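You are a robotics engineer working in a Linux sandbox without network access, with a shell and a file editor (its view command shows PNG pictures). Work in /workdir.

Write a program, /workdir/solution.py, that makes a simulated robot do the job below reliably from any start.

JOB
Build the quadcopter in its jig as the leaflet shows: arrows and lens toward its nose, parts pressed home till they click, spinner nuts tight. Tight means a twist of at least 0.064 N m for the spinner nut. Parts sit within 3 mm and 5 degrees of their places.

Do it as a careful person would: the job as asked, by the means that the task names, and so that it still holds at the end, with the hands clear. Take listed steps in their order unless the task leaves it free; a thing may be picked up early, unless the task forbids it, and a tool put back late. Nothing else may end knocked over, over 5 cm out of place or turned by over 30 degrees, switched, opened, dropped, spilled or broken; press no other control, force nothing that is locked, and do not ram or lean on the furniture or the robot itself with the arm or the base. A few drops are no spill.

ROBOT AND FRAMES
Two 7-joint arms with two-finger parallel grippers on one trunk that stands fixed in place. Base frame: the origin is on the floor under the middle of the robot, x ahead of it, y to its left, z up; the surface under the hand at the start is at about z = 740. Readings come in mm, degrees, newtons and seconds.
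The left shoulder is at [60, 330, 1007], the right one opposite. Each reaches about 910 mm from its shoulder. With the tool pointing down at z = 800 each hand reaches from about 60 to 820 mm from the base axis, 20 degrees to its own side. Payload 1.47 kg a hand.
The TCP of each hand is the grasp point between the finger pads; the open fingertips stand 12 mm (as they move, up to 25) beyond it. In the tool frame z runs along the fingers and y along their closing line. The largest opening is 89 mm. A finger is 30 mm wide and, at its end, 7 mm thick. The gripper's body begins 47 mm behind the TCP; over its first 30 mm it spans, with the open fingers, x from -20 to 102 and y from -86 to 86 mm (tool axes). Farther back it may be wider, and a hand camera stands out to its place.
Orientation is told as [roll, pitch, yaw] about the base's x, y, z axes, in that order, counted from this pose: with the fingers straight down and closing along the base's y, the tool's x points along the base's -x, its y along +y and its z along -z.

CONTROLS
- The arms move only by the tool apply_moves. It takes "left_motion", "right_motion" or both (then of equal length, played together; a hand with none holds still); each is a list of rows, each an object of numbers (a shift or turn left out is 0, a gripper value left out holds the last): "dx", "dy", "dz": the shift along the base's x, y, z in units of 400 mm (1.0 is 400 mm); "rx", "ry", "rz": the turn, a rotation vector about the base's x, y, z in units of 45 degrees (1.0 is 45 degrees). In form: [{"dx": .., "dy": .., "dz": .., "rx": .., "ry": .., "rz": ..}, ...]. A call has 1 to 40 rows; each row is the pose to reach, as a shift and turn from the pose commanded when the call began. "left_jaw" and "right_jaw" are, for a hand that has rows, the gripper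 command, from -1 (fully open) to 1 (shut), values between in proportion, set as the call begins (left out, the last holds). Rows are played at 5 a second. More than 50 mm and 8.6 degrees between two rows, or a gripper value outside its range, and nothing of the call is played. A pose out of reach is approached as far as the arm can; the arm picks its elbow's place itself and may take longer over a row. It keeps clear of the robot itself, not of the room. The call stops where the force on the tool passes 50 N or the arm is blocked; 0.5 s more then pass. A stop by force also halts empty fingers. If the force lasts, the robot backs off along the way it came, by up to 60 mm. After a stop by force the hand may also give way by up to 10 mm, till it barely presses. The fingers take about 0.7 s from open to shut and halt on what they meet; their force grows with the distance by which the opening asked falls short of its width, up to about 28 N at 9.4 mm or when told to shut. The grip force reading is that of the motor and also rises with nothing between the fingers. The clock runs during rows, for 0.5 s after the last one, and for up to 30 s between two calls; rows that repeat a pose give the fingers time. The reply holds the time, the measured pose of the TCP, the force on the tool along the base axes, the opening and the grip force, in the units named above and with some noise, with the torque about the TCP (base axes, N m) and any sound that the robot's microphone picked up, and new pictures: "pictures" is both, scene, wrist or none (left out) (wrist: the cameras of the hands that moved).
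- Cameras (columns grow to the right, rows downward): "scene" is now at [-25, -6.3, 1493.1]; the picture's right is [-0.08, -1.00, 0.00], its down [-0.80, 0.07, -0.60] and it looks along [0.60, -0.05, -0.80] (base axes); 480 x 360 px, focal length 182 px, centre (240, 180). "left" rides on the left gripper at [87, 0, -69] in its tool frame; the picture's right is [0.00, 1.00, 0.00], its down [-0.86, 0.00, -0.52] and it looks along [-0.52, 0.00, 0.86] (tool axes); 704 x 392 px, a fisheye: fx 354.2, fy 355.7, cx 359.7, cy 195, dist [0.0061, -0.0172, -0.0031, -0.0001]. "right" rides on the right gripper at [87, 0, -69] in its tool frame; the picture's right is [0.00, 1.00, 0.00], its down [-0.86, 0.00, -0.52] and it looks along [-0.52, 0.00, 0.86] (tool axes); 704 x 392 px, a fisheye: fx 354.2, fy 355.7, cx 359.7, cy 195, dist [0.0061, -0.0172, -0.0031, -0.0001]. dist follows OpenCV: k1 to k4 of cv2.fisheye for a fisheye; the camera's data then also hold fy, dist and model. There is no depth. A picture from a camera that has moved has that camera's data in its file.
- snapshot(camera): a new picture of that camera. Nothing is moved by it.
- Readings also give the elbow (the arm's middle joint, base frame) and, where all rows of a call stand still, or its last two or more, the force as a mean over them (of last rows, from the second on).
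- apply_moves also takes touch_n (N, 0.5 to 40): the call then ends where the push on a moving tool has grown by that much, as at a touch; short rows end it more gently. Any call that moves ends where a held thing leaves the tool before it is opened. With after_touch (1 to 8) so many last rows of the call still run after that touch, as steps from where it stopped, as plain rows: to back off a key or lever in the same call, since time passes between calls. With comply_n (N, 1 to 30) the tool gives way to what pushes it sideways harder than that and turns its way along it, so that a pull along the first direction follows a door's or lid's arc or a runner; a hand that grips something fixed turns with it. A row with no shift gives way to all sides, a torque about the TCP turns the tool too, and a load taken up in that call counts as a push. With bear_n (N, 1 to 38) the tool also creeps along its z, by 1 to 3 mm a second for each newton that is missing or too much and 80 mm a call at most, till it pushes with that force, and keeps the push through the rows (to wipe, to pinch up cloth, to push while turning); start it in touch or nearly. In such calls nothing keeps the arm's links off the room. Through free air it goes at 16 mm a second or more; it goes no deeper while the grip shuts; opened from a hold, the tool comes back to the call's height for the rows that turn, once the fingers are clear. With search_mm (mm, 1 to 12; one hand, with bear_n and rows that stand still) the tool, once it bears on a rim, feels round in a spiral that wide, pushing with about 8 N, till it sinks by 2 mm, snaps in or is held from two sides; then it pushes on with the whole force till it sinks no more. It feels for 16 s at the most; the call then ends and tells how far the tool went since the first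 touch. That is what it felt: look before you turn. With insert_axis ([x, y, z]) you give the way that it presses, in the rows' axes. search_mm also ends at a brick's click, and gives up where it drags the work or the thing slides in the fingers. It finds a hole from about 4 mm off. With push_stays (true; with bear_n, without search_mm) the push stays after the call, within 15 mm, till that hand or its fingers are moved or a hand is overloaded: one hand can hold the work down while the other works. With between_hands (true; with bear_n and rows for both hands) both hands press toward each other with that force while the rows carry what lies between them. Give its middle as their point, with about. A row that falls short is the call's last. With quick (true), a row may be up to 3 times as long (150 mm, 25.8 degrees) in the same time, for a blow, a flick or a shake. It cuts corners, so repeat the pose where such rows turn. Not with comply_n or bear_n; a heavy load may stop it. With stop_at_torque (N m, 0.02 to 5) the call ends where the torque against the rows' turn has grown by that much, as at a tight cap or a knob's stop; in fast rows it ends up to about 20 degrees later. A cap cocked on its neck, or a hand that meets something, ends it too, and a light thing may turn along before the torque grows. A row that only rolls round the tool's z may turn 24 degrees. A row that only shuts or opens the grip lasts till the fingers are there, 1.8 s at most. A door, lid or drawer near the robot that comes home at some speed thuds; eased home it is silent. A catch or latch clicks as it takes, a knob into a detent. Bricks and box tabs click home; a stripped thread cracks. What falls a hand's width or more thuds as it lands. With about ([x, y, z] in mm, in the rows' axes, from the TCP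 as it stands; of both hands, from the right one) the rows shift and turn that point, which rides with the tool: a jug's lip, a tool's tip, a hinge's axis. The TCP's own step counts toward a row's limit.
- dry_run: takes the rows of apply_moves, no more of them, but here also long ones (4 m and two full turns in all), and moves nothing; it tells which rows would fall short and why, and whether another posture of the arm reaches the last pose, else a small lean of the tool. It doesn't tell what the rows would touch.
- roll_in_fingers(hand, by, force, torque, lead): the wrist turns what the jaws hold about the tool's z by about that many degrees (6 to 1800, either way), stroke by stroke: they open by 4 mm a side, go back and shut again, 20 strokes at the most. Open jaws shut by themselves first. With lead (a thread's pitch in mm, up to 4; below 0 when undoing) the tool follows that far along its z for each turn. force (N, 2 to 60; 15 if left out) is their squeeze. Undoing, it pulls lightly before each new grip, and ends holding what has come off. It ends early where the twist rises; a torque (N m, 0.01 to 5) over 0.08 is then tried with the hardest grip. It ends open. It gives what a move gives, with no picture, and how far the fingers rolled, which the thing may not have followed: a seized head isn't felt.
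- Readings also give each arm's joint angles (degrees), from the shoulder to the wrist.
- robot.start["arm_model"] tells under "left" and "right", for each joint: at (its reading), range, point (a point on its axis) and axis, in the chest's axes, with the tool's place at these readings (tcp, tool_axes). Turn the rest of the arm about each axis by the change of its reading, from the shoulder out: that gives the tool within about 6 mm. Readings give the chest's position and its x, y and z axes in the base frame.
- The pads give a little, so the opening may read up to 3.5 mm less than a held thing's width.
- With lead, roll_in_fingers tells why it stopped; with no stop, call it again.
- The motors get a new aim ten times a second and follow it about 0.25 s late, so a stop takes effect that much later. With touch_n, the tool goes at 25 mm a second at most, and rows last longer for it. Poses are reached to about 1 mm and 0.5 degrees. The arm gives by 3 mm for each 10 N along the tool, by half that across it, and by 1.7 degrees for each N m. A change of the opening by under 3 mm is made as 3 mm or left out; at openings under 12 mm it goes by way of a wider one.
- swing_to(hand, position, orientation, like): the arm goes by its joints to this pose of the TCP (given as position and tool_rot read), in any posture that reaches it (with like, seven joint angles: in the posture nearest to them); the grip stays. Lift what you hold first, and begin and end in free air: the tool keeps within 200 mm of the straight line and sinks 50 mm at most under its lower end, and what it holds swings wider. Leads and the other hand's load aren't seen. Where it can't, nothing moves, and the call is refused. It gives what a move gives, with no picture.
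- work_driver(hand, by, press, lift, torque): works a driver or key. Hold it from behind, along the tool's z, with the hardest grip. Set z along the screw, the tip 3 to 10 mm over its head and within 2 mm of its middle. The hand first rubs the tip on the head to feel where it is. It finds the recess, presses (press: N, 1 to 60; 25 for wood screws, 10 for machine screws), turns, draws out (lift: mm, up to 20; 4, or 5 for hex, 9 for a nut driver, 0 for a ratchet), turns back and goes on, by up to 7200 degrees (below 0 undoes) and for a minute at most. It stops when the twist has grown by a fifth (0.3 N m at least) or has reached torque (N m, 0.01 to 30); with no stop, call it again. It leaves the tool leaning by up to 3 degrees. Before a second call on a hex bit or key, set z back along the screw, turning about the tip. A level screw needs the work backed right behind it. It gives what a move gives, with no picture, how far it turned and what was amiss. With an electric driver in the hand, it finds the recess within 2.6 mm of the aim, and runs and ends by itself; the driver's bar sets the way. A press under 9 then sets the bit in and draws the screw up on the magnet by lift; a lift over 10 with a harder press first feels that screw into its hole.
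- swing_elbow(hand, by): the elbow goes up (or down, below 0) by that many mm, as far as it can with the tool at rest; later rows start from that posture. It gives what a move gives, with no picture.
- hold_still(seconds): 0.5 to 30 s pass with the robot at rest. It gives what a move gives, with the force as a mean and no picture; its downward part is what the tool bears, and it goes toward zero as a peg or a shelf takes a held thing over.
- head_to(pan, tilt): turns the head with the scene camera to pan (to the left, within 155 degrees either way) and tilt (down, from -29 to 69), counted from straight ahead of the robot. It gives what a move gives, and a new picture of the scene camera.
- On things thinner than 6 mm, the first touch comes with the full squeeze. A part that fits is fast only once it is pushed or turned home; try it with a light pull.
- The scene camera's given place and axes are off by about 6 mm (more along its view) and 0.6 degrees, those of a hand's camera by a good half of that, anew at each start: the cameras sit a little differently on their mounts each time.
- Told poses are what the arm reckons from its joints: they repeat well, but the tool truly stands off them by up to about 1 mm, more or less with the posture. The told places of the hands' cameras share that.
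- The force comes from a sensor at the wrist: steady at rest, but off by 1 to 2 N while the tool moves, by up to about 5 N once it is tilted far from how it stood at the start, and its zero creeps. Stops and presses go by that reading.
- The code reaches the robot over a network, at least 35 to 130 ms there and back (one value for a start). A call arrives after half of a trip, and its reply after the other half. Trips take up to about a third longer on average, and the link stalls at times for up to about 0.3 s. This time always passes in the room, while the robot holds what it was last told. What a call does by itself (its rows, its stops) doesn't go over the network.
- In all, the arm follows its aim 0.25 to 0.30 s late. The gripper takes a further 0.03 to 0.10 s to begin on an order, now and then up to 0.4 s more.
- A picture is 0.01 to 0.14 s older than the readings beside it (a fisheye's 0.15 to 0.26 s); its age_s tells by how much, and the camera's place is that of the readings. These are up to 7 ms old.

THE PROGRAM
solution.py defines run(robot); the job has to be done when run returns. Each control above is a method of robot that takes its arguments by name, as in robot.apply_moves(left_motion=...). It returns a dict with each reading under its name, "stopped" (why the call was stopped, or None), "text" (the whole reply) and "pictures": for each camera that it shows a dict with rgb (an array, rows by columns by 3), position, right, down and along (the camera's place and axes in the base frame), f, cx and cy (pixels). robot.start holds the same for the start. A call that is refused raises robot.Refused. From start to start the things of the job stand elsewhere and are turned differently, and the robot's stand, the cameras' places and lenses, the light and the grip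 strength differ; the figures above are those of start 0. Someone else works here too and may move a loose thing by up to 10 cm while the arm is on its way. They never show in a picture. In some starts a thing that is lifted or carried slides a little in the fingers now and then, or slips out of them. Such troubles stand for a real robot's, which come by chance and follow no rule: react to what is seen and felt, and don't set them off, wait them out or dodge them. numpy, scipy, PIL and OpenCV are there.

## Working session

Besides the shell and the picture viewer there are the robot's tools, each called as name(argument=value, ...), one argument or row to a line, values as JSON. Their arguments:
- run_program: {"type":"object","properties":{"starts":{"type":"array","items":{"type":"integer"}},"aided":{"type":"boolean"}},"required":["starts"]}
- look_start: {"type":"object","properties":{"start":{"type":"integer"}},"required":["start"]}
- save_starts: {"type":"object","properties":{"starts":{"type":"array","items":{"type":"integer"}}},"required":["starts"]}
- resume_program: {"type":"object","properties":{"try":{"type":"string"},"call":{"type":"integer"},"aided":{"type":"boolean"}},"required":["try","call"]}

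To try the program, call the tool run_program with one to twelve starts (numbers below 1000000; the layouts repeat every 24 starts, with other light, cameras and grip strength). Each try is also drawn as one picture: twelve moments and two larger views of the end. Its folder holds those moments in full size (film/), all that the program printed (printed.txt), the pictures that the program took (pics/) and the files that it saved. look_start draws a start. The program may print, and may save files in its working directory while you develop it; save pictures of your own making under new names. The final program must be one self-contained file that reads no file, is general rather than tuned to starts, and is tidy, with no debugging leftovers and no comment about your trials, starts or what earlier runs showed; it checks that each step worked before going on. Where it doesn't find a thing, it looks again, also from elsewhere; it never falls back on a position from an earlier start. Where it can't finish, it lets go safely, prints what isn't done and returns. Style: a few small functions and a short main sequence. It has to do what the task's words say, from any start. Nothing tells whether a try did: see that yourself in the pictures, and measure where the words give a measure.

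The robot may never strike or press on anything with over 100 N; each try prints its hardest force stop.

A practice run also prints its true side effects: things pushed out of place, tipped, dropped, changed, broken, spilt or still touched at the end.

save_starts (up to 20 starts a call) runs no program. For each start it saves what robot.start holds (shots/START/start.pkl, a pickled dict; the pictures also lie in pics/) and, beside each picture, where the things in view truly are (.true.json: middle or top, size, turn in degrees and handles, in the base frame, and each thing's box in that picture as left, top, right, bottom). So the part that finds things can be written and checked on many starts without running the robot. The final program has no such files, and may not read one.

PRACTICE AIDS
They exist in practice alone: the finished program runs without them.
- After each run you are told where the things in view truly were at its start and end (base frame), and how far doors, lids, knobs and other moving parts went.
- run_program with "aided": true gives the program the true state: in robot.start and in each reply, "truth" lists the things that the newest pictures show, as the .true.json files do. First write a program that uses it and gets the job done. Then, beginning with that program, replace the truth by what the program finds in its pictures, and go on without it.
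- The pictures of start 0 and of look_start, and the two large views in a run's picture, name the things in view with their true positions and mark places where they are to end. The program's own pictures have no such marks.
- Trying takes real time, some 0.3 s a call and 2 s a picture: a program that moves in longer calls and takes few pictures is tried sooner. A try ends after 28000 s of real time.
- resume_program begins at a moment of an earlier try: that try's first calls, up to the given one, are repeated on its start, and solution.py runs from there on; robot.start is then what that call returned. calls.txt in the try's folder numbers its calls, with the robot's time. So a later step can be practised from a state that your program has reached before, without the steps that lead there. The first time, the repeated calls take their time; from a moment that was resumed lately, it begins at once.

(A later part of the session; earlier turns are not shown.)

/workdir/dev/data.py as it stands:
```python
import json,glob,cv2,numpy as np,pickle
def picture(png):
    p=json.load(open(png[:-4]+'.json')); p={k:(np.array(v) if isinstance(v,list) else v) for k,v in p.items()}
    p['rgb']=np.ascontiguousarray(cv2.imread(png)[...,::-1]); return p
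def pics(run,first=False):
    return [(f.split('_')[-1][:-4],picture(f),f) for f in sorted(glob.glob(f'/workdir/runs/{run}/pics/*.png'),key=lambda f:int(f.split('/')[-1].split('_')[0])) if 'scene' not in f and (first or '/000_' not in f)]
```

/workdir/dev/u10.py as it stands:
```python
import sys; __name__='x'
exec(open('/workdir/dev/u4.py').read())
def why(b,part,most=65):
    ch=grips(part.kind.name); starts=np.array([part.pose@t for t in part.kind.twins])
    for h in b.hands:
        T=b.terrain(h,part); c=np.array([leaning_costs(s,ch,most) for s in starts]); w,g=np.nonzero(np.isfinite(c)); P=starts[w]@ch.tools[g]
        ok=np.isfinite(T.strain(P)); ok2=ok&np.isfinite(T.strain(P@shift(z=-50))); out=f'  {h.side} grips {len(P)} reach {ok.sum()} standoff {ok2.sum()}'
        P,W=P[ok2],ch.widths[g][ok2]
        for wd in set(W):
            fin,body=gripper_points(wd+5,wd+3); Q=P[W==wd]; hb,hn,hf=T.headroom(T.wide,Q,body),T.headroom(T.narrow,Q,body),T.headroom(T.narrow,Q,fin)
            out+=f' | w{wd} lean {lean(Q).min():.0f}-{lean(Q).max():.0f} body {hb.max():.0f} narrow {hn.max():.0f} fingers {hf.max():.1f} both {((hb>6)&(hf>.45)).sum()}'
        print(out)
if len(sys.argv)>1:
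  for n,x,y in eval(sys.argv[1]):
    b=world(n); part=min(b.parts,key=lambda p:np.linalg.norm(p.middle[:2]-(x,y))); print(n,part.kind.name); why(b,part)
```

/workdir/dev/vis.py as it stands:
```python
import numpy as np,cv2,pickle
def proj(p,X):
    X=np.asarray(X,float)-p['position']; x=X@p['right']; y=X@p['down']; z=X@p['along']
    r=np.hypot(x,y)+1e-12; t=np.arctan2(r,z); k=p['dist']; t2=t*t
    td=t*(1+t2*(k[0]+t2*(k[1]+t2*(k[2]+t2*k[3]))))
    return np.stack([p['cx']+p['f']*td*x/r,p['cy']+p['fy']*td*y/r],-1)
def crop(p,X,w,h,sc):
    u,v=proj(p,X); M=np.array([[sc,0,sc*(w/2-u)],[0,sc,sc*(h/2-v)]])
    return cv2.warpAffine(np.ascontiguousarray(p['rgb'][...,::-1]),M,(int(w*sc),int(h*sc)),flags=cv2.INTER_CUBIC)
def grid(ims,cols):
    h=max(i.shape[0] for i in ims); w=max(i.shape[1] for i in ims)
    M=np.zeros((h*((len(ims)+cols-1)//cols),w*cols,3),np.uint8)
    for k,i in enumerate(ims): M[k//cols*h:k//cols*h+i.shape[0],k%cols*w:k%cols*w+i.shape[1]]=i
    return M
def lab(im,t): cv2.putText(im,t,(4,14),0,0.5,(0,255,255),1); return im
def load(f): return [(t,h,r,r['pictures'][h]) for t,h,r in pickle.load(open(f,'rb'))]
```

run_program(
  starts=[60,61,63,65,66,67,69,70],
  aided=true,
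)

```text
start 60: the program ran to its end; ended at 1973 s after 1101 calls; force stops 0; side effects: none; picture: runs/044_start60/film.png
truly, at the start (base frame, mm): green propeller middle [525.0, -69.0, 750.0], turned -90.0 degrees; pink propeller middle [598.0, -99.0, 750.0], turned -94.0 degrees; green propeller middle [560.0, -85.0, 760.0], turned -88.0 degrees; pink propeller middle [670.0, -77.0, 750.0], turned -76.0 degrees; speed controller middle [731.0, 215.0, 744.0], turned -129.0 degrees; brushless motor middle [646.0, -318.0, 752.0], turned -158.0 degrees; spinner nut middle [735.0, 32.0, 748.0], turned 46.0 degrees; brushless motor middle [708.0, -215.0, 752.0], turned 138.0 degrees; spinner nut middle [778.0, -156.0, 748.0], turned -176.0 degrees; brushless motor middle [621.0, -215.0, 752.0], turned -38.0 degrees; spinner nut middle [468.0, -328.0, 748.0], turned 123.0 degrees; brushless motor middle [765.0, -284.0, 752.0], turned 94.0 degrees; spinner nut middle [343.0, -202.0, 748.0], turned 74.0 degrees; flight controller middle [412.0, 118.0, 744.0], turned -38.0 degrees; nose camera middle [693.0, 437.0, 750.0], turned 60.0 degrees; radio receiver middle [474.0, 85.0, 749.0], turned -162.0 degrees
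truly, at the end (base frame, mm): green propeller middle [548.0, 194.0, 792.0], turned 39.0 degrees; pink propeller middle [548.0, 46.0, 792.0], turned 138.0 degrees; green propeller middle [680.0, 46.0, 792.0], turned 42.0 degrees; pink propeller middle [680.0, 194.0, 792.0], turned 138.0 degrees; brushless motor middle [549.0, 194.0, 786.0], turned -162.0 degrees; spinner nut middle [549.0, 194.0, 806.0], turned -64.0 degrees; brushless motor middle [681.0, 46.0, 786.0], turned -171.0 degrees; spinner nut middle [681.0, 46.0, 806.0], turned 141.0 degrees; brushless motor middle [549.0, 46.0, 786.0], turned 142.0 degrees; spinner nut middle [681.0, 194.0, 806.0], turned -139.0 degrees; brushless motor middle [680.0, 194.0, 786.0], turned 142.0 degrees; spinner nut middle [549.0, 46.0, 806.0], turned -124.0 degrees; nose camera middle [561.0, 120.0, 779.0], turned -90.0 degrees; top deck middle [626.0, 120.0, 799.0], turned -90.0 degrees; drone battery middle [609.0, 120.0, 809.0], turned -90.0 degrees; navigation puck middle [657.0, 120.0, 806.0], turned -51.0 degrees
c787 Trying the nut again: it has shifted.
c791 Trying the nut again: it has shifted.
c997 Trying the nut again: it has shifted.
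c1103 The quadcopter is built.

start 61: the program ran to its end; ended at 2303 s after 1249 calls; force stops 0; side effects: none; picture: runs/044_start61/film.png
truly, at the start (base frame, mm): green propeller middle [519.0, -195.0, 750.0], turned -113.0 degrees; pink propeller middle [592.0, -187.0, 750.0], turned -92.0 degrees; green propeller middle [549.0, -178.0, 750.0], turned -98.0 degrees; pink propeller middle [683.0, -195.0, 750.0], turned -88.0 degrees; speed controller middle [746.0, 157.0, 744.0], turned -147.0 degrees; brushless motor middle [337.0, -65.0, 752.0], turned 122.0 degrees; spinner nut middle [618.0, -329.0, 748.0], turned -34.0 degrees; brushless motor middle [402.0, -333.0, 752.0], turned 91.0 degrees; spinner nut middle [443.0, -160.0, 748.0], turned 1.0 degrees; brushless motor middle [759.0, -118.0, 752.0], turned 122.0 degrees; spinner nut middle [448.0, -26.0, 748.0], turned -81.0 degrees; brushless motor middle [650.0, -111.0, 752.0], turned -149.0 degrees; spinner nut middle [392.0, -256.0, 748.0], turned -61.0 degrees; flight controller middle [395.0, 219.0, 744.0], turned 127.0 degrees; nose camera middle [440.0, 148.0, 750.0], turned 107.0 degrees; radio receiver middle [460.0, 71.0, 749.0], turned -87.0 degrees
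truly, at the end (base frame, mm): green propeller middle [549.0, 94.0, 792.0], turned -139.0 degrees; pink propeller middle [549.0, -53.0, 792.0], turned -42.0 degrees; green propeller middle [681.0, -53.0, 792.0], turned -139.0 degrees; pink propeller middle [681.0, 94.0, 792.0], turned -41.0 degrees; speed controller middle [615.0, 20.0, 775.0], turned -90.0 degrees; brushless motor middle [549.0, -53.0, 786.0], turned 105.0 degrees; spinner nut middle [681.0, 95.0, 806.0], turned 98.0 degrees; brushless motor middle [549.0, 95.0, 786.0], turned 121.0 degrees; spinner nut middle [681.0, -53.0, 806.0], turned 178.0 degrees; brushless motor middle [681.0, 95.0, 786.0], turned 95.0 degrees; spinner nut middle [549.0, -53.0, 806.0], turned 114.0 degrees; brushless motor middle [681.0, -53.0, 786.0], turned 126.0 degrees; spinner nut middle [549.0, 95.0, 806.0], turned 123.0 degrees; flight controller middle [615.0, 21.0, 783.0], turned -90.0 degrees; nose camera middle [561.0, 21.0, 779.0], turned -90.0 degrees; top deck middle [626.0, 21.0, 799.0], turned -90.0 degrees
c234 Trying the motor again: it slipped out of the fingers.
c310 Trying the flight controller again: the left arm falls short of its aim.
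c318 Trying the flight controller again: it does not lie where it was expected.
c659 Trying the pink propeller again: the fingers did not get hold of it.
c674 Trying the pink propeller again: the fingers did not get hold of it.
c686 Trying the pink propeller again: the fingers did not get hold of it.
c698 Trying the pink propeller again: the fingers did not get hold of it.
c711 Trying the pink propeller again: the fingers did not get hold of it.
c726 Trying the pink propeller again: the fingers did not get hold of it.
c1251 The quadcopter is built.

start 63: the program ran to its end; ended at 997 s after 518 calls; force stops 0; side effects: none; picture: runs/044_start63/film.png
truly, at the start (base frame, mm): green propeller middle [510.0, -286.0, 760.0], turned -93.0 degrees; pink propeller middle [594.0, -284.0, 750.0], turned -85.0 degrees; green propeller middle [545.0, -296.0, 750.0], turned -92.0 degrees; pink propeller middle [698.0, -275.0, 750.0], turned -83.0 degrees; speed controller middle [494.0, -123.0, 744.0], turned -124.0 degrees; brushless motor middle [346.0, -275.0, 752.0], turned 86.0 degrees; spinner nut middle [751.0, -180.0, 748.0], turned -122.0 degrees; brushless motor middle [681.0, -367.0, 752.0], turned 11.0 degrees; spinner nut middle [399.0, -272.0, 748.0], turned -20.0 degrees; brushless motor middle [391.0, -182.0, 752.0], turned 31.0 degrees; spinner nut middle [469.0, -182.0, 748.0], turned 143.0 degrees; brushless motor middle [637.0, -458.0, 752.0], turned 32.0 degrees; spinner nut middle [679.0, -519.0, 748.0], turned 17.0 degrees; flight controller middle [841.0, 103.0, 744.0], turned 107.0 degrees; nose camera middle [672.0, 74.0, 750.0], turned 35.0 degrees; radio receiver middle [605.0, 168.0, 749.0], turned -86.0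 degrees
truly, at the end (base frame, mm): green propeller middle [510.0, -286.0, 760.0], turned -93.0 degrees; pink propeller middle [594.0, -284.0, 750.0], turned -85.0 degrees; green propeller middle [545.0, -296.0, 750.0], turned -92.0 degrees; pink propeller middle [698.0, -275.0, 750.0], turned -83.0 degrees; speed controller middle [614.0, -79.0, 775.0], turned -90.0 degrees; brushless motor middle [549.0, -6.0, 786.0], turned 31.0 degrees; spinner nut middle [399.0, -272.0, 748.0], turned -20.0 degrees; brushless motor middle [549.0, -154.0, 786.0], turned 130.0 degrees; spinner nut middle [469.0, -182.0, 748.0], turned 143.0 degrees; brushless motor middle [681.0, -6.0, 786.0], turned -112.0 degrees; spinner nut middle [679.0, -519.0, 748.0], turned 17.0 degrees; flight controller middle [615.0, -80.0, 783.0], turned -90.0 degrees; nose camera middle [561.0, -80.0, 779.0], turned -90.0 degrees; radio receiver middle [664.0, -80.0, 777.0], turned -90.0 degrees; top deck middle [626.0, -80.0, 799.0], turned -90.0 degrees; drone battery middle [434.0, -81.0, 751.0], turned 174.0 degrees
c453 Trying the antenna again: no way to grip it was found.
c458 Trying the antenna again: no way to grip it was found.
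c462 Trying the antenna again: no way to grip it was found.
c466 Trying the antenna again: no way to grip it was found.
c470 Trying the antenna again: no way to grip it was found.
c474 Trying the antenna again: no way to grip it was found.
c478 Trying the antenna again: no way to grip it was found.
c482 Trying the antenna again: no way to grip it was found.
c486 Trying the antenna again: no way to grip it was found.
c490 Trying the antenna again: no way to grip it was found.
c494 Trying the antenna again: no way to grip it was found.
c498 Trying the antenna again: no way to grip it was found.
c502 Trying the antenna again: no way to grip it was found.
c506 Trying the antenna again: no way to grip it was found.
c510 Trying the antenna again: no way to grip it was found.
c514 Trying the antenna again: no way to grip it was found.
c514 Stopped: the antenna could not be fitted.
c520 Not fitted: 1 x antenna, 1 x battery, 2 x pink propeller, 2 x green propeller, 4 x nut.

start 65: the program ran to its end; ended at 2100 s after 1081 calls; force stops 0; side effects: none; picture: runs/044_start65/film.png
truly, at the start (base frame, mm): green propeller middle [568.0, -255.0, 750.0], turned -131.0 degrees; pink propeller middle [648.0, -237.0, 750.0], turned -98.0 degrees; green propeller middle [610.0, -235.0, 760.0], turned -88.0 degrees; pink propeller middle [691.0, -220.0, 750.0], turned -83.0 degrees; speed controller middle [789.0, 171.0, 744.0], turned 138.0 degrees; brushless motor middle [455.0, -77.0, 752.0], turned 63.0 degrees; spinner nut middle [576.0, -429.0, 748.0], turned -111.0 degrees; brushless motor middle [527.0, -402.0, 752.0], turned -84.0 degrees; spinner nut middle [546.0, -163.0, 748.0], turned 82.0 degrees; brushless motor middle [679.0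, -326.0, 752.0], turned 121.0 degrees; spinner nut middle [417.0, -184.0, 748.0], turned 38.0 degrees; brushless motor middle [472.0, -155.0, 752.0], turned -65.0 degrees; spinner nut middle [588.0, -345.0, 748.0], turned 170.0 degrees; flight controller middle [806.0, -10.0, 744.0], turned 167.0 degrees; nose camera middle [722.0, 157.0, 750.0], turned -58.0 degrees; radio receiver middle [695.0, 240.0, 749.0], turned -79.0 degrees
truly, at the end (base frame, mm): green propeller middle [598.0, 44.0, 792.0], turned 42.0 degrees; pink propeller middle [599.0, -103.0, 792.0], turned 139.0 degrees; green propeller middle [730.0, -104.0, 792.0], turned -139.0 degrees; pink propeller middle [730.0, 44.0, 792.0], turned -42.0 degrees; speed controller middle [664.0, -30.0, 775.0], turned -90.0 degrees; brushless motor middle [599.0, -104.0, 786.0], turned -165.0 degrees; spinner nut middle [576.0, -429.0, 748.0], turned -111.0 degrees; spinner nut middle [611.0, -134.0, 748.0], turned -59.0 degrees; brushless motor middle [731.0, -104.0, 786.0], turned -74.0 degrees; spinner nut middle [417.0, -184.0, 748.0], turned 38.0 degrees; brushless motor middle [599.0, 44.0, 786.0], turned -33.0 degrees; spinner nut middle [588.0, -345.0, 748.0], turned 170.0 degrees; flight controller middle [665.0, -30.0, 783.0], turned -90.0 degrees; nose camera middle [611.0, -30.0, 779.0], turned -90.0 degrees; radio receiver middle [714.0, -30.0, 777.0], turned 90.0 degrees; top deck middle [676.0, -30.0, 799.0], turned -90.0 degrees
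c863 Trying the nut again: it slipped out of the fingers.
c876 Trying the nut again: no way to grip it was found.
c884 Trying the nut again: no way to grip it was found.
c895 Trying the nut again: no way to grip it was found.
c903 Trying the nut again: no way to grip it was found.
c911 Trying the nut again: no way to grip it was found.
c924 Trying the nut again: it has shifted.
c924 Trying the nut again: no way to grip it was found.
c937 Trying the nut again: no way to grip it was found.
c993 Trying the nut again: no way to grip it was found.
c1023 Trying the nut again: the fingers did not get hold of it.
c1035 Trying the nut again: it does not lie where it was expected.
c1046 Trying the nut again: no way to grip it was found.
c1060 Trying the nut again: it does not lie where it was expected.
c1077 Trying the nut again: the fingers did not get hold of it.
c1077 Stopped: the nut could not be fitted.
c1083 Not fitted: 4 x nut.

start 66: the program ran to its end; ended at 2359 s after 1296 calls; force stops 0; side effects: none; picture: runs/044_start66/film.png
truly, at the start (base frame, mm): green propeller middle [521.0, -144.0, 750.0], turned -90.0 degrees; pink propeller middle [597.0, -147.0, 750.0], turned -88.0 degrees; green propeller middle [560.0, -135.0, 760.0], turned -88.0 degrees; pink propeller middle [695.0, -111.0, 750.0], turned -88.0 degrees; speed controller middle [606.0, -64.0, 744.0], turned 25.0 degrees; brushless motor middle [685.0, -297.0, 752.0], turned 168.0 degrees; spinner nut middle [770.0, -217.0, 748.0], turned -88.0 degrees; brushless motor middle [477.0, 14.0, 752.0], turned 11.0 degrees; spinner nut middle [875.0, -207.0, 748.0], turned 45.0 degrees; brushless motor middle [584.0, -241.0, 752.0], turned -52.0 degrees; spinner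 nut middle [634.0, -265.0, 748.0], turned -10.0 degrees; brushless motor middle [809.0, -265.0, 752.0], turned 94.0 degrees; spinner nut middle [645.0, -360.0, 748.0], turned -105.0 degrees; flight controller middle [461.0, 159.0, 744.0], turned -122.0 degrees; nose camera middle [665.0, 247.0, 750.0], turned -34.0 degrees; radio receiver middle [793.0, 297.0, 749.0], turned 81.0 degrees
truly, at the end (base frame, mm): green propeller middle [548.0, 144.0, 792.0], turned 42.0 degrees; pink propeller middle [549.0, -4.0, 792.0], turned 139.0 degrees; green propeller middle [681.0, -4.0, 792.0], turned -139.0 degrees; pink propeller middle [680.0, 143.0, 792.0], turned 137.0 degrees; speed controller middle [614.0, 70.0, 775.0], turned -90.0 degrees; brushless motor middle [681.0, 144.0, 786.0], turned -19.0 degrees; spinner nut middle [681.0, -4.0, 806.0], turned -8.0 degrees; brushless motor middle [549.0, -4.0, 786.0], turned -96.0 degrees; spinner nut middle [681.0, 144.0, 806.0], turned 29.0 degrees; brushless motor middle [681.0, -4.0, 786.0], turned -175.0 degrees; spinner nut middle [549.0, -4.0, 806.0], turned 64.0 degrees; brushless motor middle [549.0, 144.0, 786.0], turned 143.0 degrees; nose camera middle [561.0, 70.0, 779.0], turned -90.0 degrees; top deck middle [626.0, 70.0, 799.0], turned -90.0 degrees; drone battery middle [609.0, 70.0, 809.0], turned 90.0 degrees; navigation puck middle [657.0, 69.0, 806.0], turned -58.0 degrees
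c89 Trying the motor again: it does not lie where it was expected.
c268 Trying the motor again: no clear way was found for the right hand.
c415 Trying the receiver again: it did not go into its seat.
c984 Trying the nut again: it has shifted.
c1014 Trying the nut again: it is not to be seen in its seat.
c1047 Trying the nut again: the left arm was stopped: stopped in row 9 (left hand): the held thing left the tool; the commanded pose is now the measured one.
c1062 Trying the nut again: it has shifted.
c1067 Trying the nut again: it has shifted.
c1190 Trying the nut again: it does not lie where it was expected.
c1298 The quadcopter is built.

start 67: the program ran to its end; ended at 2005 s after 1115 calls; force stops 0; side effects: none; picture: runs/044_start67/film.png
truly, at the start (base frame, mm): green propeller middle [523.0, -271.0, 750.0], turned -88.0 degrees; pink propeller middle [621.0, -272.0, 750.0], turned -91.0 degrees; green propeller middle [572.0, -289.0, 750.0], turned -78.0 degrees; pink propeller middle [703.0, -295.0, 750.0], turned -69.0 degrees; speed controller middle [687.0, 209.0, 744.0], turned 129.0 degrees; brushless motor middle [834.0, -378.0, 752.0], turned 171.0 degrees; spinner nut middle [726.0, -394.0, 748.0], turned 73.0 degrees; brushless motor middle [386.0, -442.0, 752.0], turned 105.0 degrees; spinner nut middle [464.0, -394.0, 748.0], turned 127.0 degrees; brushless motor middle [604.0, -450.0, 752.0], turned 119.0 degrees; spinner nut middle [522.0, -380.0, 748.0], turned -89.0 degrees; brushless motor middle [494.0, -465.0, 752.0], turned 40.0 degrees; spinner nut middle [766.0, -133.0, 748.0], turned 53.0 degrees; flight controller middle [810.0, 210.0, 744.0], turned 126.0 degrees; nose camera middle [766.0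, 135.0, 750.0], turned 14.0 degrees; radio receiver middle [701.0, 105.0, 749.0], turned 64.0 degrees
truly, at the end (base frame, mm): green propeller middle [549.0, -6.0, 792.0], turned -140.0 degrees; pink propeller middle [548.0, -154.0, 792.0], turned 137.0 degrees; green propeller middle [680.0, -154.0, 792.0], turned 39.0 degrees; pink propeller middle [681.0, -7.0, 792.0], turned -43.0 degrees; speed controller middle [615.0, -80.0, 775.0], turned -90.0 degrees; brushless motor middle [681.0, -154.0, 786.0], turned 48.0 degrees; spinner nut middle [681.0, -154.0, 806.0], turned 93.0 degrees; brushless motor middle [549.0, -5.0, 786.0], turned 79.0 degrees; brushless motor middle [549.0, -153.0, 786.0], turned 169.0 degrees; spinner nut middle [549.0, -5.0, 806.0], turned 69.0 degrees; spinner nut middle [549.0, -153.0, 806.0], turned 52.0 degrees; flight controller middle [615.0, -80.0, 783.0], turned -90.0 degrees; nose camera middle [561.0, -80.0, 779.0], turned -90.0 degrees; top deck middle [626.0, -80.0, 799.0], turned -90.0 degrees; drone battery middle [609.0, -80.0, 809.0], turned 90.0 degrees; video antenna middle [683.0, -80.0, 827.0], turned 159.0 degrees
c504 Trying the antenna again: it has slid in the fingers.
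c811 Trying the nut again: it has shifted.
c814 Trying the nut again: it has shifted.
c1117 The quadcopter is built.

start 69: the program ran to its end; ended at 2394 s after 1242 calls; force stops 0; side effects: none; picture: runs/044_start69/film.png
truly, at the start (base frame, mm): green propeller middle [528.0, -77.0, 750.0], turned -89.0 degrees; pink propeller middle [600.0, -106.0, 750.0], turned -58.0 degrees; green propeller middle [560.0, -85.0, 760.0], turned -88.0 degrees; pink propeller middle [643.0, -91.0, 750.0], turned -78.0 degrees; speed controller middle [718.0, 370.0, 744.0], turned 81.0 degrees; brushless motor middle [744.0, -177.0, 752.0], turned 93.0 degrees; spinner nut middle [433.0, -205.0, 748.0], turned -31.0 degrees; brushless motor middle [679.0, -175.0, 752.0], turned 130.0 degrees; spinner nut middle [441.0, 121.0, 748.0], turned 126.0 degrees; brushless motor middle [513.0, -182.0, 752.0], turned -26.0 degrees; spinner nut middle [863.0, -104.0, 748.0], turned 74.0 degrees; brushless motor middle [573.0, -224.0, 752.0], turned 161.0 degrees; spinner nut middle [475.0, -248.0, 748.0], turned 94.0 degrees; flight controller middle [457.0, 193.0, 744.0], turned 80.0 degrees; nose camera middle [577.0, 398.0, 750.0], turned -166.0 degrees; radio receiver middle [774.0, 396.0, 749.0], turned 90.0 degrees
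truly, at the end (base frame, mm): pink propeller middle [550.0, 47.0, 792.0], turned -42.0 degrees; pink propeller middle [680.0, 194.0, 792.0], turned 139.0 degrees; brushless motor middle [681.0, 194.0, 786.0], turned 116.0 degrees; spinner nut middle [433.0, -205.0, 748.0], turned -31.0 degrees; brushless motor middle [549.0, 47.0, 786.0], turned -144.0 degrees; spinner nut middle [475.0, -248.0, 748.0], turned 94.0 degrees; top deck middle [626.0, 120.0, 799.0], turned -90.0 degrees; drone battery middle [609.0, 120.0, 810.0], turned 90.0 degrees; button module middle [530.0, 452.0, 753.0], turned -90.0 degrees; round cell middle [510.0, 525.0, 754.0], turned -90.0 degrees; button module middle [585.0, 452.0, 753.0], turned -70.0 degrees; round cell middle [563.0, 525.0, 754.0], turned 90.0 degrees; quadcopter frame middle [615.0, 120.0, 775.0], turned -90.0 degrees; trim wheel middle [627.0, 508.0, 748.0], turned -90.0 degrees; trim wheel middle [627.0, 560.0, 748.0], turned -90.0 degrees
c258 Trying the motor again: the left arm falls short of its aim.
c676 Trying the nut again: it has shifted.
c845 Trying the nut again: it has shifted.
c851 Trying the nut again: it has shifted.
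c855 Trying the nut again: it has shifted.
c858 Trying the nut again: it has shifted.
c861 Trying the nut again: it has shifted.
c896 Trying the nut again: the left arm was stopped: stopped in row 6 (left hand): the held thing left the tool; the commanded pose is now the measured one.
c910 Trying the nut again: no way to grip it was found.
c937 Trying the nut again: no way to grip it was found.
c965 Trying the nut again: no way to grip it was found.
c986 Trying the nut again: no way to grip it was found.
c1000 Trying the nut again: it does not lie where it was expected.
c1116 Trying the nut again: no way to grip it was found.
c1126 Trying the nut again: no way to grip it was found.
c1238 Trying the nut again: no way to grip it was found.
c1238 Stopped: the nut could not be fitted.
c1244 Not fitted: 3 x nut.

start 70: the program ran to its end; ended at 1764 s after 968 calls; force stops 0; side effects: none; picture: runs/044_start70/film.png
truly, at the start (base frame, mm): green propeller middle [525.0, -124.0, 750.0], turned -91.0 degrees; pink propeller middle [597.0, -126.0, 750.0], turned -91.0 degrees; green propeller middle [560.0, -135.0, 760.0], turned -88.0 degrees; pink propeller middle [692.0, -147.0, 750.0], turned -68.0 degrees; speed controller middle [454.0, 87.0, 744.0], turned 51.0 degrees; brushless motor middle [484.0, -4.0, 752.0], turned -81.0 degrees; spinner nut middle [428.0, -80.0, 748.0], turned -7.0 degrees; brushless motor middle [508.0, -328.0, 752.0], turned -82.0 degrees; spinner nut middle [807.0, -226.0, 748.0], turned 104.0 degrees; brushless motor middle [676.0, -285.0, 752.0], turned -69.0 degrees; spinner nut middle [748.0, 55.0, 748.0], turned 29.0 degrees; brushless motor middle [482.0, -265.0, 752.0], turned 1.0 degrees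; spinner nut middle [397.0, -119.0, 748.0], turned -2.0 degrees; flight controller middle [559.0, 317.0, 744.0], turned -93.0 degrees; nose camera middle [687.0, 216.0, 750.0], turned 134.0 degrees; radio receiver middle [390.0, 312.0, 749.0], turned 150.0 degrees
truly, at the end (base frame, mm): green propeller middle [550.0, 145.0, 792.0], turned 41.0 degrees; pink propeller middle [549.0, -3.0, 792.0], turned -41.0 degrees; green propeller middle [681.0, -3.0, 792.0], turned -139.0 degrees; pink propeller middle [681.0, 145.0, 792.0], turned -42.0 degrees; speed controller middle [616.0, 71.0, 775.0], turned -90.0 degrees; brushless motor middle [549.0, -4.0, 786.0], turned -91.0 degrees; spinner nut middle [549.0, -4.0, 806.0], turned 142.0 degrees; brushless motor middle [681.0, 144.0, 786.0], turned -135.0 degrees; spinner nut middle [807.0, -226.0, 748.0], turned 104.0 degrees; brushless motor middle [681.0, -4.0, 786.0], turned 137.0 degrees; spinner nut middle [549.0, 144.0, 806.0], turned -110.0 degrees; brushless motor middle [549.0, 144.0, 786.0], turned 158.0 degrees; spinner nut middle [397.0, -119.0, 748.0], turned -2.0 degrees; flight controller middle [615.0, 70.0, 783.0], turned -90.0 degrees; nose camera middle [561.0, 70.0, 779.0], turned -90.0 degrees; top deck middle [626.0, 70.0, 799.0], turned -90.0 degrees
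c109 Trying the motor again: it does not lie where it was expected.
c913 Trying the nut again: it has shifted.
c916 Trying the nut again: it has shifted.
c919 Trying the nut again: it has shifted.
c924 Trying the nut again: it has shifted.
c929 Trying the nut again: it has shifted.
c932 Trying the nut again: it has shifted.
c935 Trying the nut again: it has shifted.
c940 Trying the nut again: it has shifted.
c945 Trying the nut again: it has shifted.
c948 Trying the nut again: it has shifted.
c949 Trying the nut again: no clear way was found for the right hand.
c952 Trying the nut again: it has shifted.
c957 Trying the nut again: it has shifted.
c958 Trying the nut again: no clear way was found for the right hand.
c959 Trying the nut again: no clear way was found for the right hand.
c964 Trying the nut again: it has shifted.
c964 Stopped: the nut could not be fitted.
c970 Not fitted: 2 x nut.
```

```bash
cd /workdir; cat dev/lg; dev/l 044_start70 905 970 200 | head -70
```

```text
#!/bin/bash
# lg run from_call to_call
awk -v a=$2 -v b=$3 '{c=$2; gsub(/[^0-9]/,"",c)} /^\[/ && c+0>=a && c+0<=b' /workdir/runs/$1/log.txt | sed 's/^\[[0-9]*s //; s/  */ /g; s/\[ /[/g; s/\. / /g; s/\.\]/]/g; s/-0\([] ]\)/0\1/g' | cut -c1-${4:-200}
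c906] move set_down nut@[806.5 -225.6 747.8] tilt90 right lean 10>0 w16 cost1.9 end [489 -254.3 747.8] tilt90 tip [3 0 6]
c913] sight [-3 10.5 0 0 0 -178.7] 0.64 nut@[808.3 -233.1 747.8] tilt90 truth[807 -226 748] yaw104.0 tilt90
c913] PRINT Trying the nut again: it has shifted 
c913] move set_down nut@[808.3 -233.1 747.8] tilt90 right lean 20>10 w19 cost1.6 end [489 -274.3 747.8] tilt90 tip [3.8 4.4 9.5]
c916] sight [2.3 -10.6 0 0 0 176 ] 0.80 nut@[806.3 -225.7 747.8] tilt90 truth[807 -226 748] yaw104.0 tilt90
c916] PRINT Trying the nut again: it has shifted 
c916] move set_down nut@[806.3 -225.7 747.8] tilt90 right lean 10>0 w16 cost2.2 end [489 -254.3 747.8] tilt90 tip [3 0 6]
c919] sight [-1.1 11.7 0 0 0 178 ] 0.66 nut@[808.6 -232.2 747.8] tilt90 truth[807 -226 748] yaw104.0 tilt90
c919] PRINT Trying the nut again: it has shifted 
c919] move set_down nut@[808.6 -232.2 747.8] tilt90 right lean 10>0 w16 cost1.9 end [531 -334.3 747.8] tilt90 tip [3 0 6]
c924] sight [1.5 -11.1 0 0 0 -176.3] 0.82 nut@[806.4 -225.1 747.8] tilt90 truth[807 -226 748] yaw104.0 tilt90
c924] PRINT Trying the nut again: it has shifted 
c924] move set_down nut@[806.4 -225.1 747.8] tilt90 right lean 10>0 w16 cost2.6 end [489 -254.3 747.8] tilt90 tip [3 0 6]
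c929] sight [-1.1 10.6 0 0 0 176.6] 0.60 nut@[809.1 -232.7 747.8] tilt90 truth[807 -226 748] yaw104.0 tilt90
c929] PRINT Trying the nut again: it has shifted 
c929] move set_down nut@[809.1 -232.7 747.8] tilt90 right lean 20>10 w19 cost2.1 end [489 -274.3 747.8] tilt90 tip [3.8 4.4 9.5]
c932] sight [1.7 -11 0 0 0 -177.2] 0.71 nut@[807.1 -225.5 747.8] tilt90 truth[807 -226 748] yaw104.0 tilt90
c932] PRINT Trying the nut again: it has shifted 
c932] move set_down nut@[807.1 -225.5 747.8] tilt90 right lean 10>0 w16 cost3.1 end [489 -254.3 747.8] tilt90 tip [3 0 6]
c935] sight [-1.6 11.5 0 0 0 170.8] 0.59 nut@[808.2 -232.4 747.8] tilt90 truth[807 -226 748] yaw104.0 tilt90
c935] PRINT Trying the nut again: it has shifted 
c935] move set_down nut@[808.2 -232.4 747.8] tilt90 right lean 10>0 w16 cost2.3 end [531 -334.3 747.8] tilt90 tip [3 0 6]
c940] sight [0.8 -11.1 0 0 0 -171.6] 0.77 nut@[806.5 -225.1 747.8] tilt90 truth[807 -226 748] yaw104.0 tilt90
c940] PRINT Trying the nut again: it has shifted 
c940] move set_down nut@[806.5 -225.1 747.8] tilt90 right lean 10>0 w16 cost3.4 end [489 -254.3 747.8] tilt90 tip [3 0 6]
c945] sight [-2 10.3 0 0 0 178.9] 0.66 nut@[808.2 -233.1 747.8] tilt90 truth[807 -226 748] yaw104.0 tilt90
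c945] PRINT Trying the nut again: it has shifted 
c945] move set_down nut@[808.2 -233.1 747.8] tilt90 right lean 20>10 w19 cost2.5 end [489 -274.3 747.8] tilt90 tip [3.8 4.4 9.5]
c948] sight [0.9 -11.4 0 0 0 -176.5] 0.65 nut@[805 -226.3 747.8] tilt90 truth[807 -226 748] yaw104.0 tilt90
c948] PRINT Trying the nut again: it has shifted 
c948] move set_down nut@[805 -226.3 747.8] tilt90 right lean 40>10 w19 cost3.4 end [489 -254.3 747.8] tilt90 tip [3 -11.7 9.5]
c949] PRINT Trying the nut again: no clear way was found for the right hand 
c949] move set_down nut@[805 -226.3 747.8] tilt90 right lean 10>0 w16 cost3.7 end [489 -254.3 747.8] tilt90 tip [3 0 6]
c952] sight [-0.2 11.7 0 0 0 176.3] 0.64 nut@[808.8 -232.7 747.8] tilt90 truth[807 -226 748] yaw104.0 tilt90
c952] PRINT Trying the nut again: it has shifted 
c952] move set_down nut@[808.8 -232.7 747.8] tilt90 right lean 10>0 w16 cost2.7 end [531 -334.3 747.8] tilt90 tip [3 0 6]
c957] sight [1.9 -10.6 0 0 0 -176.2] 0.80 nut@[806.7 -225.1 747.8] tilt90 truth[807 -226 748] yaw104.0 tilt90
c957] PRINT Trying the nut again: it has shifted 
c957] move set_down nut@[806.7 -225.1 747.8] tilt90 right lean 40>10 w19 cost3.8 end [489 -254.3 747.8] tilt90 tip [3 -11.7 9.5]
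c958] PRINT Trying the nut again: no clear way was found for the right hand 
c958] move set_down nut@[806.7 -225.1 747.8] tilt90 right lean 40>10 w19 cost4.2 end [489 -254.3 747.8] tilt90 tip [3 -11.7 9.5]
c959] PRINT Trying the nut again: no clear way was found for the right hand 
c959] move set_down nut@[806.7 -225.1 747.8] tilt90 right lean 10>0 w16 cost4.3 end [489 -254.3 747.8] tilt90 tip [3 0 6]
c964] sight [-2.7 10.6 0 0 0 -178.3] 0.62 nut@[808.8 -232.5 747.8] tilt90 truth[807 -226 748] yaw104.0 tilt90
c964] PRINT Trying the nut again: it has shifted 
c964] PRINT Stopped: the nut could not be fitted 
c970] PRINT Not fitted: 2 x nut 
c970] END real 1670 cpu 197 pics 109 MB 439
```

```bash
cd /workdir; cat src/50_bench.py; cat dev/env.py; cat dev/w8.py
```

```text
# ---------------------------------------------------------------- finding things on the table

PITCH = 3.0
GROUND = np.dstack(np.meshgrid(np.arange(270, 1000, PITCH), np.arange(-660, 600, PITCH), [TABLE], indexing="ij"))
CUBE = np.c_[np.zeros((24, 3)), Rotation.create_group("O").as_rotvec(degrees=True)]


class Thing:
    """Something whose shape and pose are known."""

    def __init__(self, shape, pose, kind=None):
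        self.shape, self.pose, self.kind = shape, pose, kind
        self.views, self.attempts, self.seat = [], [], None
        self.tumbled = self.lost = self.loose = False

    @property
    def middle(self):
        return carry(self.pose, self.shape.middle)

    @property
    def core(self):
        return carry(self.pose, self.shape.solids[0].middle)

    @property
    def points(self):
        return carry(self.pose, self.shape.surface)

    @property
    def rests(self):
        """The ways in which a part may lie: as it was supplied, or on any of its sides once it has been moved."""
        return list(product(self.kind.tilts, [0])) if self.tumbled else self.kind.supplied


def patches(views, colour, height, size):
    """The points at this height where the views show a patch of this colour and size, the clearest first."""
    points = GROUND + height * UP
    total, weight = np.zeros(points.shape[:2]), 1e-3
    for view in views:
        pixels = view.pixels(LEVEL, points)
        trust = view.sample(view.clear, pixels) * (300 / view.range_to(points)) ** 4
        total, weight = total + trust * view.read(COLOURS.index(colour), pixels), weight + trust
    contrast = blur(total / weight, size / PITCH) - blur(total / weight, 2.2 * size / PITCH)
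    peaks = (contrast == ndimage.maximum_filter(contrast, int(2 * size / PITCH) + 5)) & (contrast > 0.2 * contrast.max())
    return points[peaks][np.argsort(-contrast[peaks])]


def lying_about(shape, point, rests, twins=ONE_WAY):
    """Poses in which a shape may rest with its first body at this point, at all headings."""
    poses = []
    for tilt, height in rests:
        x, y, _ = point - carry(tilt, shape.solids[0].middle)
        pose = shift(x, y, TABLE + height - carry(tilt, shape.corners)[:, 2].min()) @ tilt
        circle = 360 / len(twins) if abs(tilt[2, 2]) > 0.9 else 360
        poses += [nudge(pose, shape.solids[0].middle, (0, 0, 0, 0, 0, a))
                  for a in np.arange(0, circle, np.clip(500 / shape.radius, 6, 15))]
    return poses


def find_frame(views):
    """The likeliest place of the frame, as (likeness, pose)."""
    return ranked([best_fit(nearest(views, point, 2), FRAME, lying_about(FRAME, point, [(UPRIGHT, 23)]), 24)
                   for point in patches(views, "grey", 28, 28)[:8]] + [(0, None)])[0]


def find_rack(views, frame):
    """The likeliest place of the propellers' rack, which lies along the frame, as (likeness, pose)."""
    about = [shift(*point - frame[:3, 3]) @ frame for point in patches(views, "wood", 0, 35)[:2]]
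    trials = [shift(x) @ turn(z=a) for x in range(-120, 121, 30) for a in (-5, 0, 5)]
    return ranked([best_fit(nearest(views, pose[:3, 3], 4), RACK, [pose @ trial for trial in trials], 16)
                   for pose in about] + [(0, None)])[0]


def calibrate(views, frames):
    """Corrects how each camera sits on its hand, so that all views agree on the frame; returns the frame's pose."""
    hands = list(frames)
    views = [view for view in views if view.shows(frames[view.hand], FRAME.corners).mean() > 0.5]
    starts = [best_fit([view], FRAME, [frames[view.hand]], 12, ANYHOW)[1] for view in views]

    def place(values):
        for hand, mount in zip(hands, values[6:].reshape(-1, 6)):
            hand.mount = shift(*mount[:3]) @ turn(*mount[3:])
        return nudge(frames[hands[0]], FRAME.middle, values)

    spread = [10, 10, 0.3, 0.05, 0.05, 3] + [5, 5, 5, 0.5, 0.5, 0.5] * len(hands)
    return place(adjust(views, FRAME, place, spread, (3, 2, 1.5, 1, 1, 1), starts))


def skyline(views):
    """The top of whatever stands on each spot of the table: the height from which bare table shows past it."""
    tops, bare = GROUND[::2, ::2].copy(), [view.bare() for view in views]
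    rising = np.sum([view.shows(LEVEL, tops) for view in views], 0) > 1
    hidden = ~rising
    for _ in range(28):
        above = tops[rising] + 5 * UP
        rising[rising] = ~np.any([view.sample(mask, view.pixels(LEVEL, above)) for view, mask in zip(views, bare)], 0)
        tops[rising] += 10 * UP
    # What hides the table all the way to its far end is a leaflet, and leans back from its foot.
    x, _, z = np.moveaxis(tops, 2, 0)
    run = np.logical_and.accumulate(((z > TABLE) | hidden)[::-1]).sum(0)
    depth = x - x.max() + 2 * PITCH * ndimage.median_filter(run, 21)
    z[depth > -30] = np.minimum(z, TABLE + 1.3 * np.maximum(depth, 0) + 15)[depth > -30]
    return tops[z > TABLE]


def gap(points, others):
    """For each point, how far it is from the nearest of the others, seen from above."""
    return cKDTree(others[:, :2]).query(points[..., :2])[0] if len(others) else np.full(points.shape[:-1], 1e3)


def resting_fit(views, kind, point, rests, reach, ground=0):
    """The pose of a part that lies about this point in one of these ways, as (likeness, pose)."""
    ways = [(tilt, max(height, ground)) for tilt, height in rests]
    views, poses = nearest(views, point), lying_about(kind.shape, point, ways, kind.twins)
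    return best_fit(views, kind.shape, poses, reach, leaning=rests is ON_RACK)


def patch_centre(views, body, point):
    """The place in space, near this point, where all the views show the colour of a body."""
    line = np.arange(-20 - body.radius, 20 + body.radius, PITCH)
    points = np.stack(np.meshgrid(point[0] + line, point[1] + line, TABLE + np.arange(-24, 100, PITCH), indexing="ij"), -1)
    seen = [np.maximum(view.read(COLOURS.index(body.colour), view.pixels(LEVEL, points)), 0.3 * ~view.shows(LEVEL, points))
            for view in views]
    merit = ndimage.gaussian_filter(np.min(seen, 0), 0.4 * body.radius / PITCH, mode="constant") * (points[..., 2] > TABLE + 3)
    return points.reshape(-1, 3)[merit.argmax()]


def loose_fit(views, kind, point, ground):
    """The pose of a part that has come to rest anyhow about this point, as (likeness, pose)."""
    shape, core = kind.shape, kind.shape.solids[0].middle
    point = patch_centre(views, kind.shape.solids[0], point)
    spins = [turn(z=a) @ turn(y=b) @ turn(z=c) for a, b, c in product(range(0, 360, 24), range(15, 180, 30), range(0, 360, 45))
             if c < 360 / len(kind.twins)]
    poses = [pose for _, pose in scan(views, shape, [shift(*point) @ spin @ shift(*-core) for spin in spins], 2.4)[:4]]
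    for _ in range(2):
        poses = [refine(views, shape, climb(views, shape, pose), ANYHOW) for pose in poses]
        score, best = ranked((likeness(views, shape, pose)[0], pose) for pose in poses)[0]
        poses = [best, *[pose for _, pose in scan(views, shape, [nudge(best, core, way, best) for way in CUBE], 2.4)[:2]]]
    return ranked([(score - 0.05, best), resting_fit(views, kind, point, list(product(kind.tilts, [0])), 6, ground(point))])[0]


def openness(views, point, radius):
    """The share of bare table round about this point."""
    ring = point + rod(radius, -12, -12)
    seen = [view.sample(view.plain, view.pixels(LEVEL, ring))[view.shows(LEVEL, ring)] for view in nearest(views, point)]
    return np.concatenate(seen + [[0]]).mean()


def candidates(views, part, area):
    """The places in an area where a part may lie, as (likeness, point), the likeliest first."""
    kind, body = part.kind, part.shape.solids[0]
    spots = patches(views, body.colour, 12, np.clip(0.55 * body.radius, 6, 32))
    spots = spots[(np.clip(spots, area.min(0), area.max(0)) == spots)[:, :2].all(1)][:120]
    if body.colour in HUES:
        chosen = list(spots[:8])
    else:
        chosen = [spot for spot in spots if openness(views, spot, part.shape.radius + 14) > 0.62][:12]
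    if part.tumbled:
        chosen += sorted(spots, key=lambda spot: np.linalg.norm(spot - part.middle))[:5]
    reach = np.clip(part.shape.radius / 2, 7, 24)
    fits = [resting_fit(views, kind, np.array(spot), part.rests, reach) for spot in set(map(tuple, chosen))]
    return ranked((score, carry(pose, body.middle)) for score, pose in fits)
import sys,glob,time,pickle,json,os; sys.path.insert(0,'/workdir/dev')
os.environ['OPENBLAS_NUM_THREADS']='1'
for f in sorted(glob.glob('/workdir/src/*.py')): exec(compile(open(f).read(),f,'exec'))
cv2.setNumThreads(1)
from vis import grid,lab,load
from data import pics,picture
np.set_printoptions(precision=2,suppress=True,linewidth=200,legacy='1.25')
class FakeHand:
    def __init__(s,side,mount=None): s.side=side; s.mount=np.eye(4) if mount is None else mount; s.lens=shift(86.7,0,-68.8)@turn(y=-31.14)@turn(z=90); s.cast=None; s.opening=89
def castof(P):
    A=np.array([p['rgb'][20:240:4,100:600:4] for p in P]).reshape(-1,3).astype('f')+1; return np.median(A/A.mean(1,keepdims=True),0)
def m6(M): return np.r_[M[:3,3],turn_between(np.eye(4),M)]
def draw(v,items,centre=None,w=120,h=120,sc=2,text=''):
    u,vv=v.pixels(np.eye(4),np.array(centre,float)) if centre is not None else (352,196)
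    if centre is None: w,h=704,392
    M=np.array([[sc,0,sc*(w/2-u)],[0,sc,sc*(h/2-vv)]])
    im=cv2.warpAffine(np.ascontiguousarray(v.picture['rgb'][...,::-1]),M,(int(w*sc),int(h*sc)),flags=cv2.INTER_CUBIC)
    im=np.clip(im.astype('f')*max(1,210/max(30,np.percentile(im,99))),0,255).astype('u1')
    for sh,pose in items:
        for q in v.outline(sh,pose)[1]@M[:,:2].T+M[:,2]: cv2.circle(im,(int(q[0]*16),int(q[1]*16)),10,(255,255,0),-1,cv2.LINE_AA,4)
    return lab(im,text)
def truths(n): return json.load(open(f'/workdir/shots/{n%24}/pics/000_scene.true.json'))['things']
def runviews(run):
    """call -> function giving the View"""
    F={tuple(np.round(json.load(open(f))['position'],1)):f[:-5]+'.png' for f in sorted(glob.glob(f'/workdir/runs/{run}/pics/*.json')) if 'true' not in f}
    K=np.array(list(F)); names=list(F.values()); out={}
    for c,s,meta,op,pose,mount,cast,lens in pickle.load(open(f'/workdir/runs/{run}/views.pkl','rb')):
        def make(s=s,meta=meta,op=op,pose=pose,mount=mount,cast=cast,lens=lens):
            h=FakeHand(s,mount); h.cast,h.lens,h.pose,h.opening=cast,lens,pose,op
            return View(h,dict(meta,rgb=picture(names[np.linalg.norm(K-meta['position'],axis=1).argmin()])['rgb']),op)
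        out[c]=make
    return out
def state(run,call):
    c=max(k for k in [int(f.split('_')[-1][:-4]) for f in glob.glob(f'/workdir/runs/{run}/state_*')] if k<=call)
    d=pickle.load(open(f'/workdir/runs/{run}/state_{c}.pkl','rb')); b=Builder.__new__(Builder); b.hands=[]
    for side,(mount,cast,lens,load) in zip(SHOULDERS,d['hands']):
        h=FakeHand(side,mount); h.cast,h.lens=cast,lens; h.aim=h.pose=h.home=shift(*SHOULDERS[side])@shift(290)@OUTWARD; b.hands.append(h)
    b.frame,b.clutter,b.bounds,b.parts,b.views=Thing(FRAME,d['frame']),d['clutter'],d['frame'][:3,3]+KIT_AREA,[],[]; b.fixtures=[b.frame,Thing(JIG,d['frame']),Thing(RACK,d['rack'])]
    for name,pose,seat,tumbled,lost in d['parts']:
        p=Thing(KINDS[name].shape,pose,KINDS[name]); p.seat,p.tumbled,p.lost=seat,tumbled,lost; b.parts.append(p)
    return b
def terms(v,shape,pose):
    _,pixels,normals,colours,ends=v.outline(shape,pose); F=shape.faces(v.eye(pose)); sh=v.shows(pose,F[0])
    T=[(pixels,edge_map(normals),1+ends,0.5),(pixels+3.5*normals,colours,ends,-0.3),*(v.mirror_terms if shape is NUT else v.paint_terms)(shape,pose,*(c[sh] for c in F))]
    return np.array([w*(v.read(np.broadcast_to(m,len(at)),at)*s).sum()/max(s.sum(),2) for at,m,s,w in T])
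def surveyed(run):
    """the state after stock-taking and all views"""
    b=state(run,10**6) if glob.glob(f'/workdir/runs/{run}/state_*') else None
    R=runviews(run); P=pics(run); H={}
    for c,f in R.items():
        v=f(); H[v.hand.side]=v.hand
    if b:
        for h in b.hands: H[h.side]=h
    return b,[View(H[s],p,89) for s,p,f in P]
import sys; ARG=eval(sys.argv[1]); sys.argv=sys.argv[:1]
exec(open('/workdir/dev/u10.py').read().split("if len(sys.argv)>1:\n  for")[0])
ims=[]
for run,c,x,y in ARG:
    b=state(run,c); part=min(b.parts,key=lambda p:np.linalg.norm(p.middle[:2]-(x,y))); print(run,part.kind.name,m6(part.pose),b.frame.pose[:3,3]); why(b,part)
    R=runviews(run); V=[R[k]() for k in R if k<=c+6][-5:]; v=nearest(V,part.middle)[0]
    ims.append(draw(v,[(part.shape,part.pose)],part.middle,400,300,1.3,f'{run} {part.kind.name}'))
    T=b.terrain(b.hands[0],part); i,j=T.cells(part.middle); m=T.narrow[i-150:i+150,j-200:j+200][::-1,::-1]
    im=cv2.applyColorMap(np.clip(np.sqrt(m-TABLE)*18,0,255).astype('u1'),cv2.COLORMAP_TURBO); 
    for p in part.points: im[int(150-p[0]+part.middle[0]),int(200-p[1]+part.middle[1])]=255
    ims.append(cv2.resize(im,(520,390),interpolation=cv2.INTER_NEAREST))
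cv2.imwrite('v/a.png',grid(ims,2))
```

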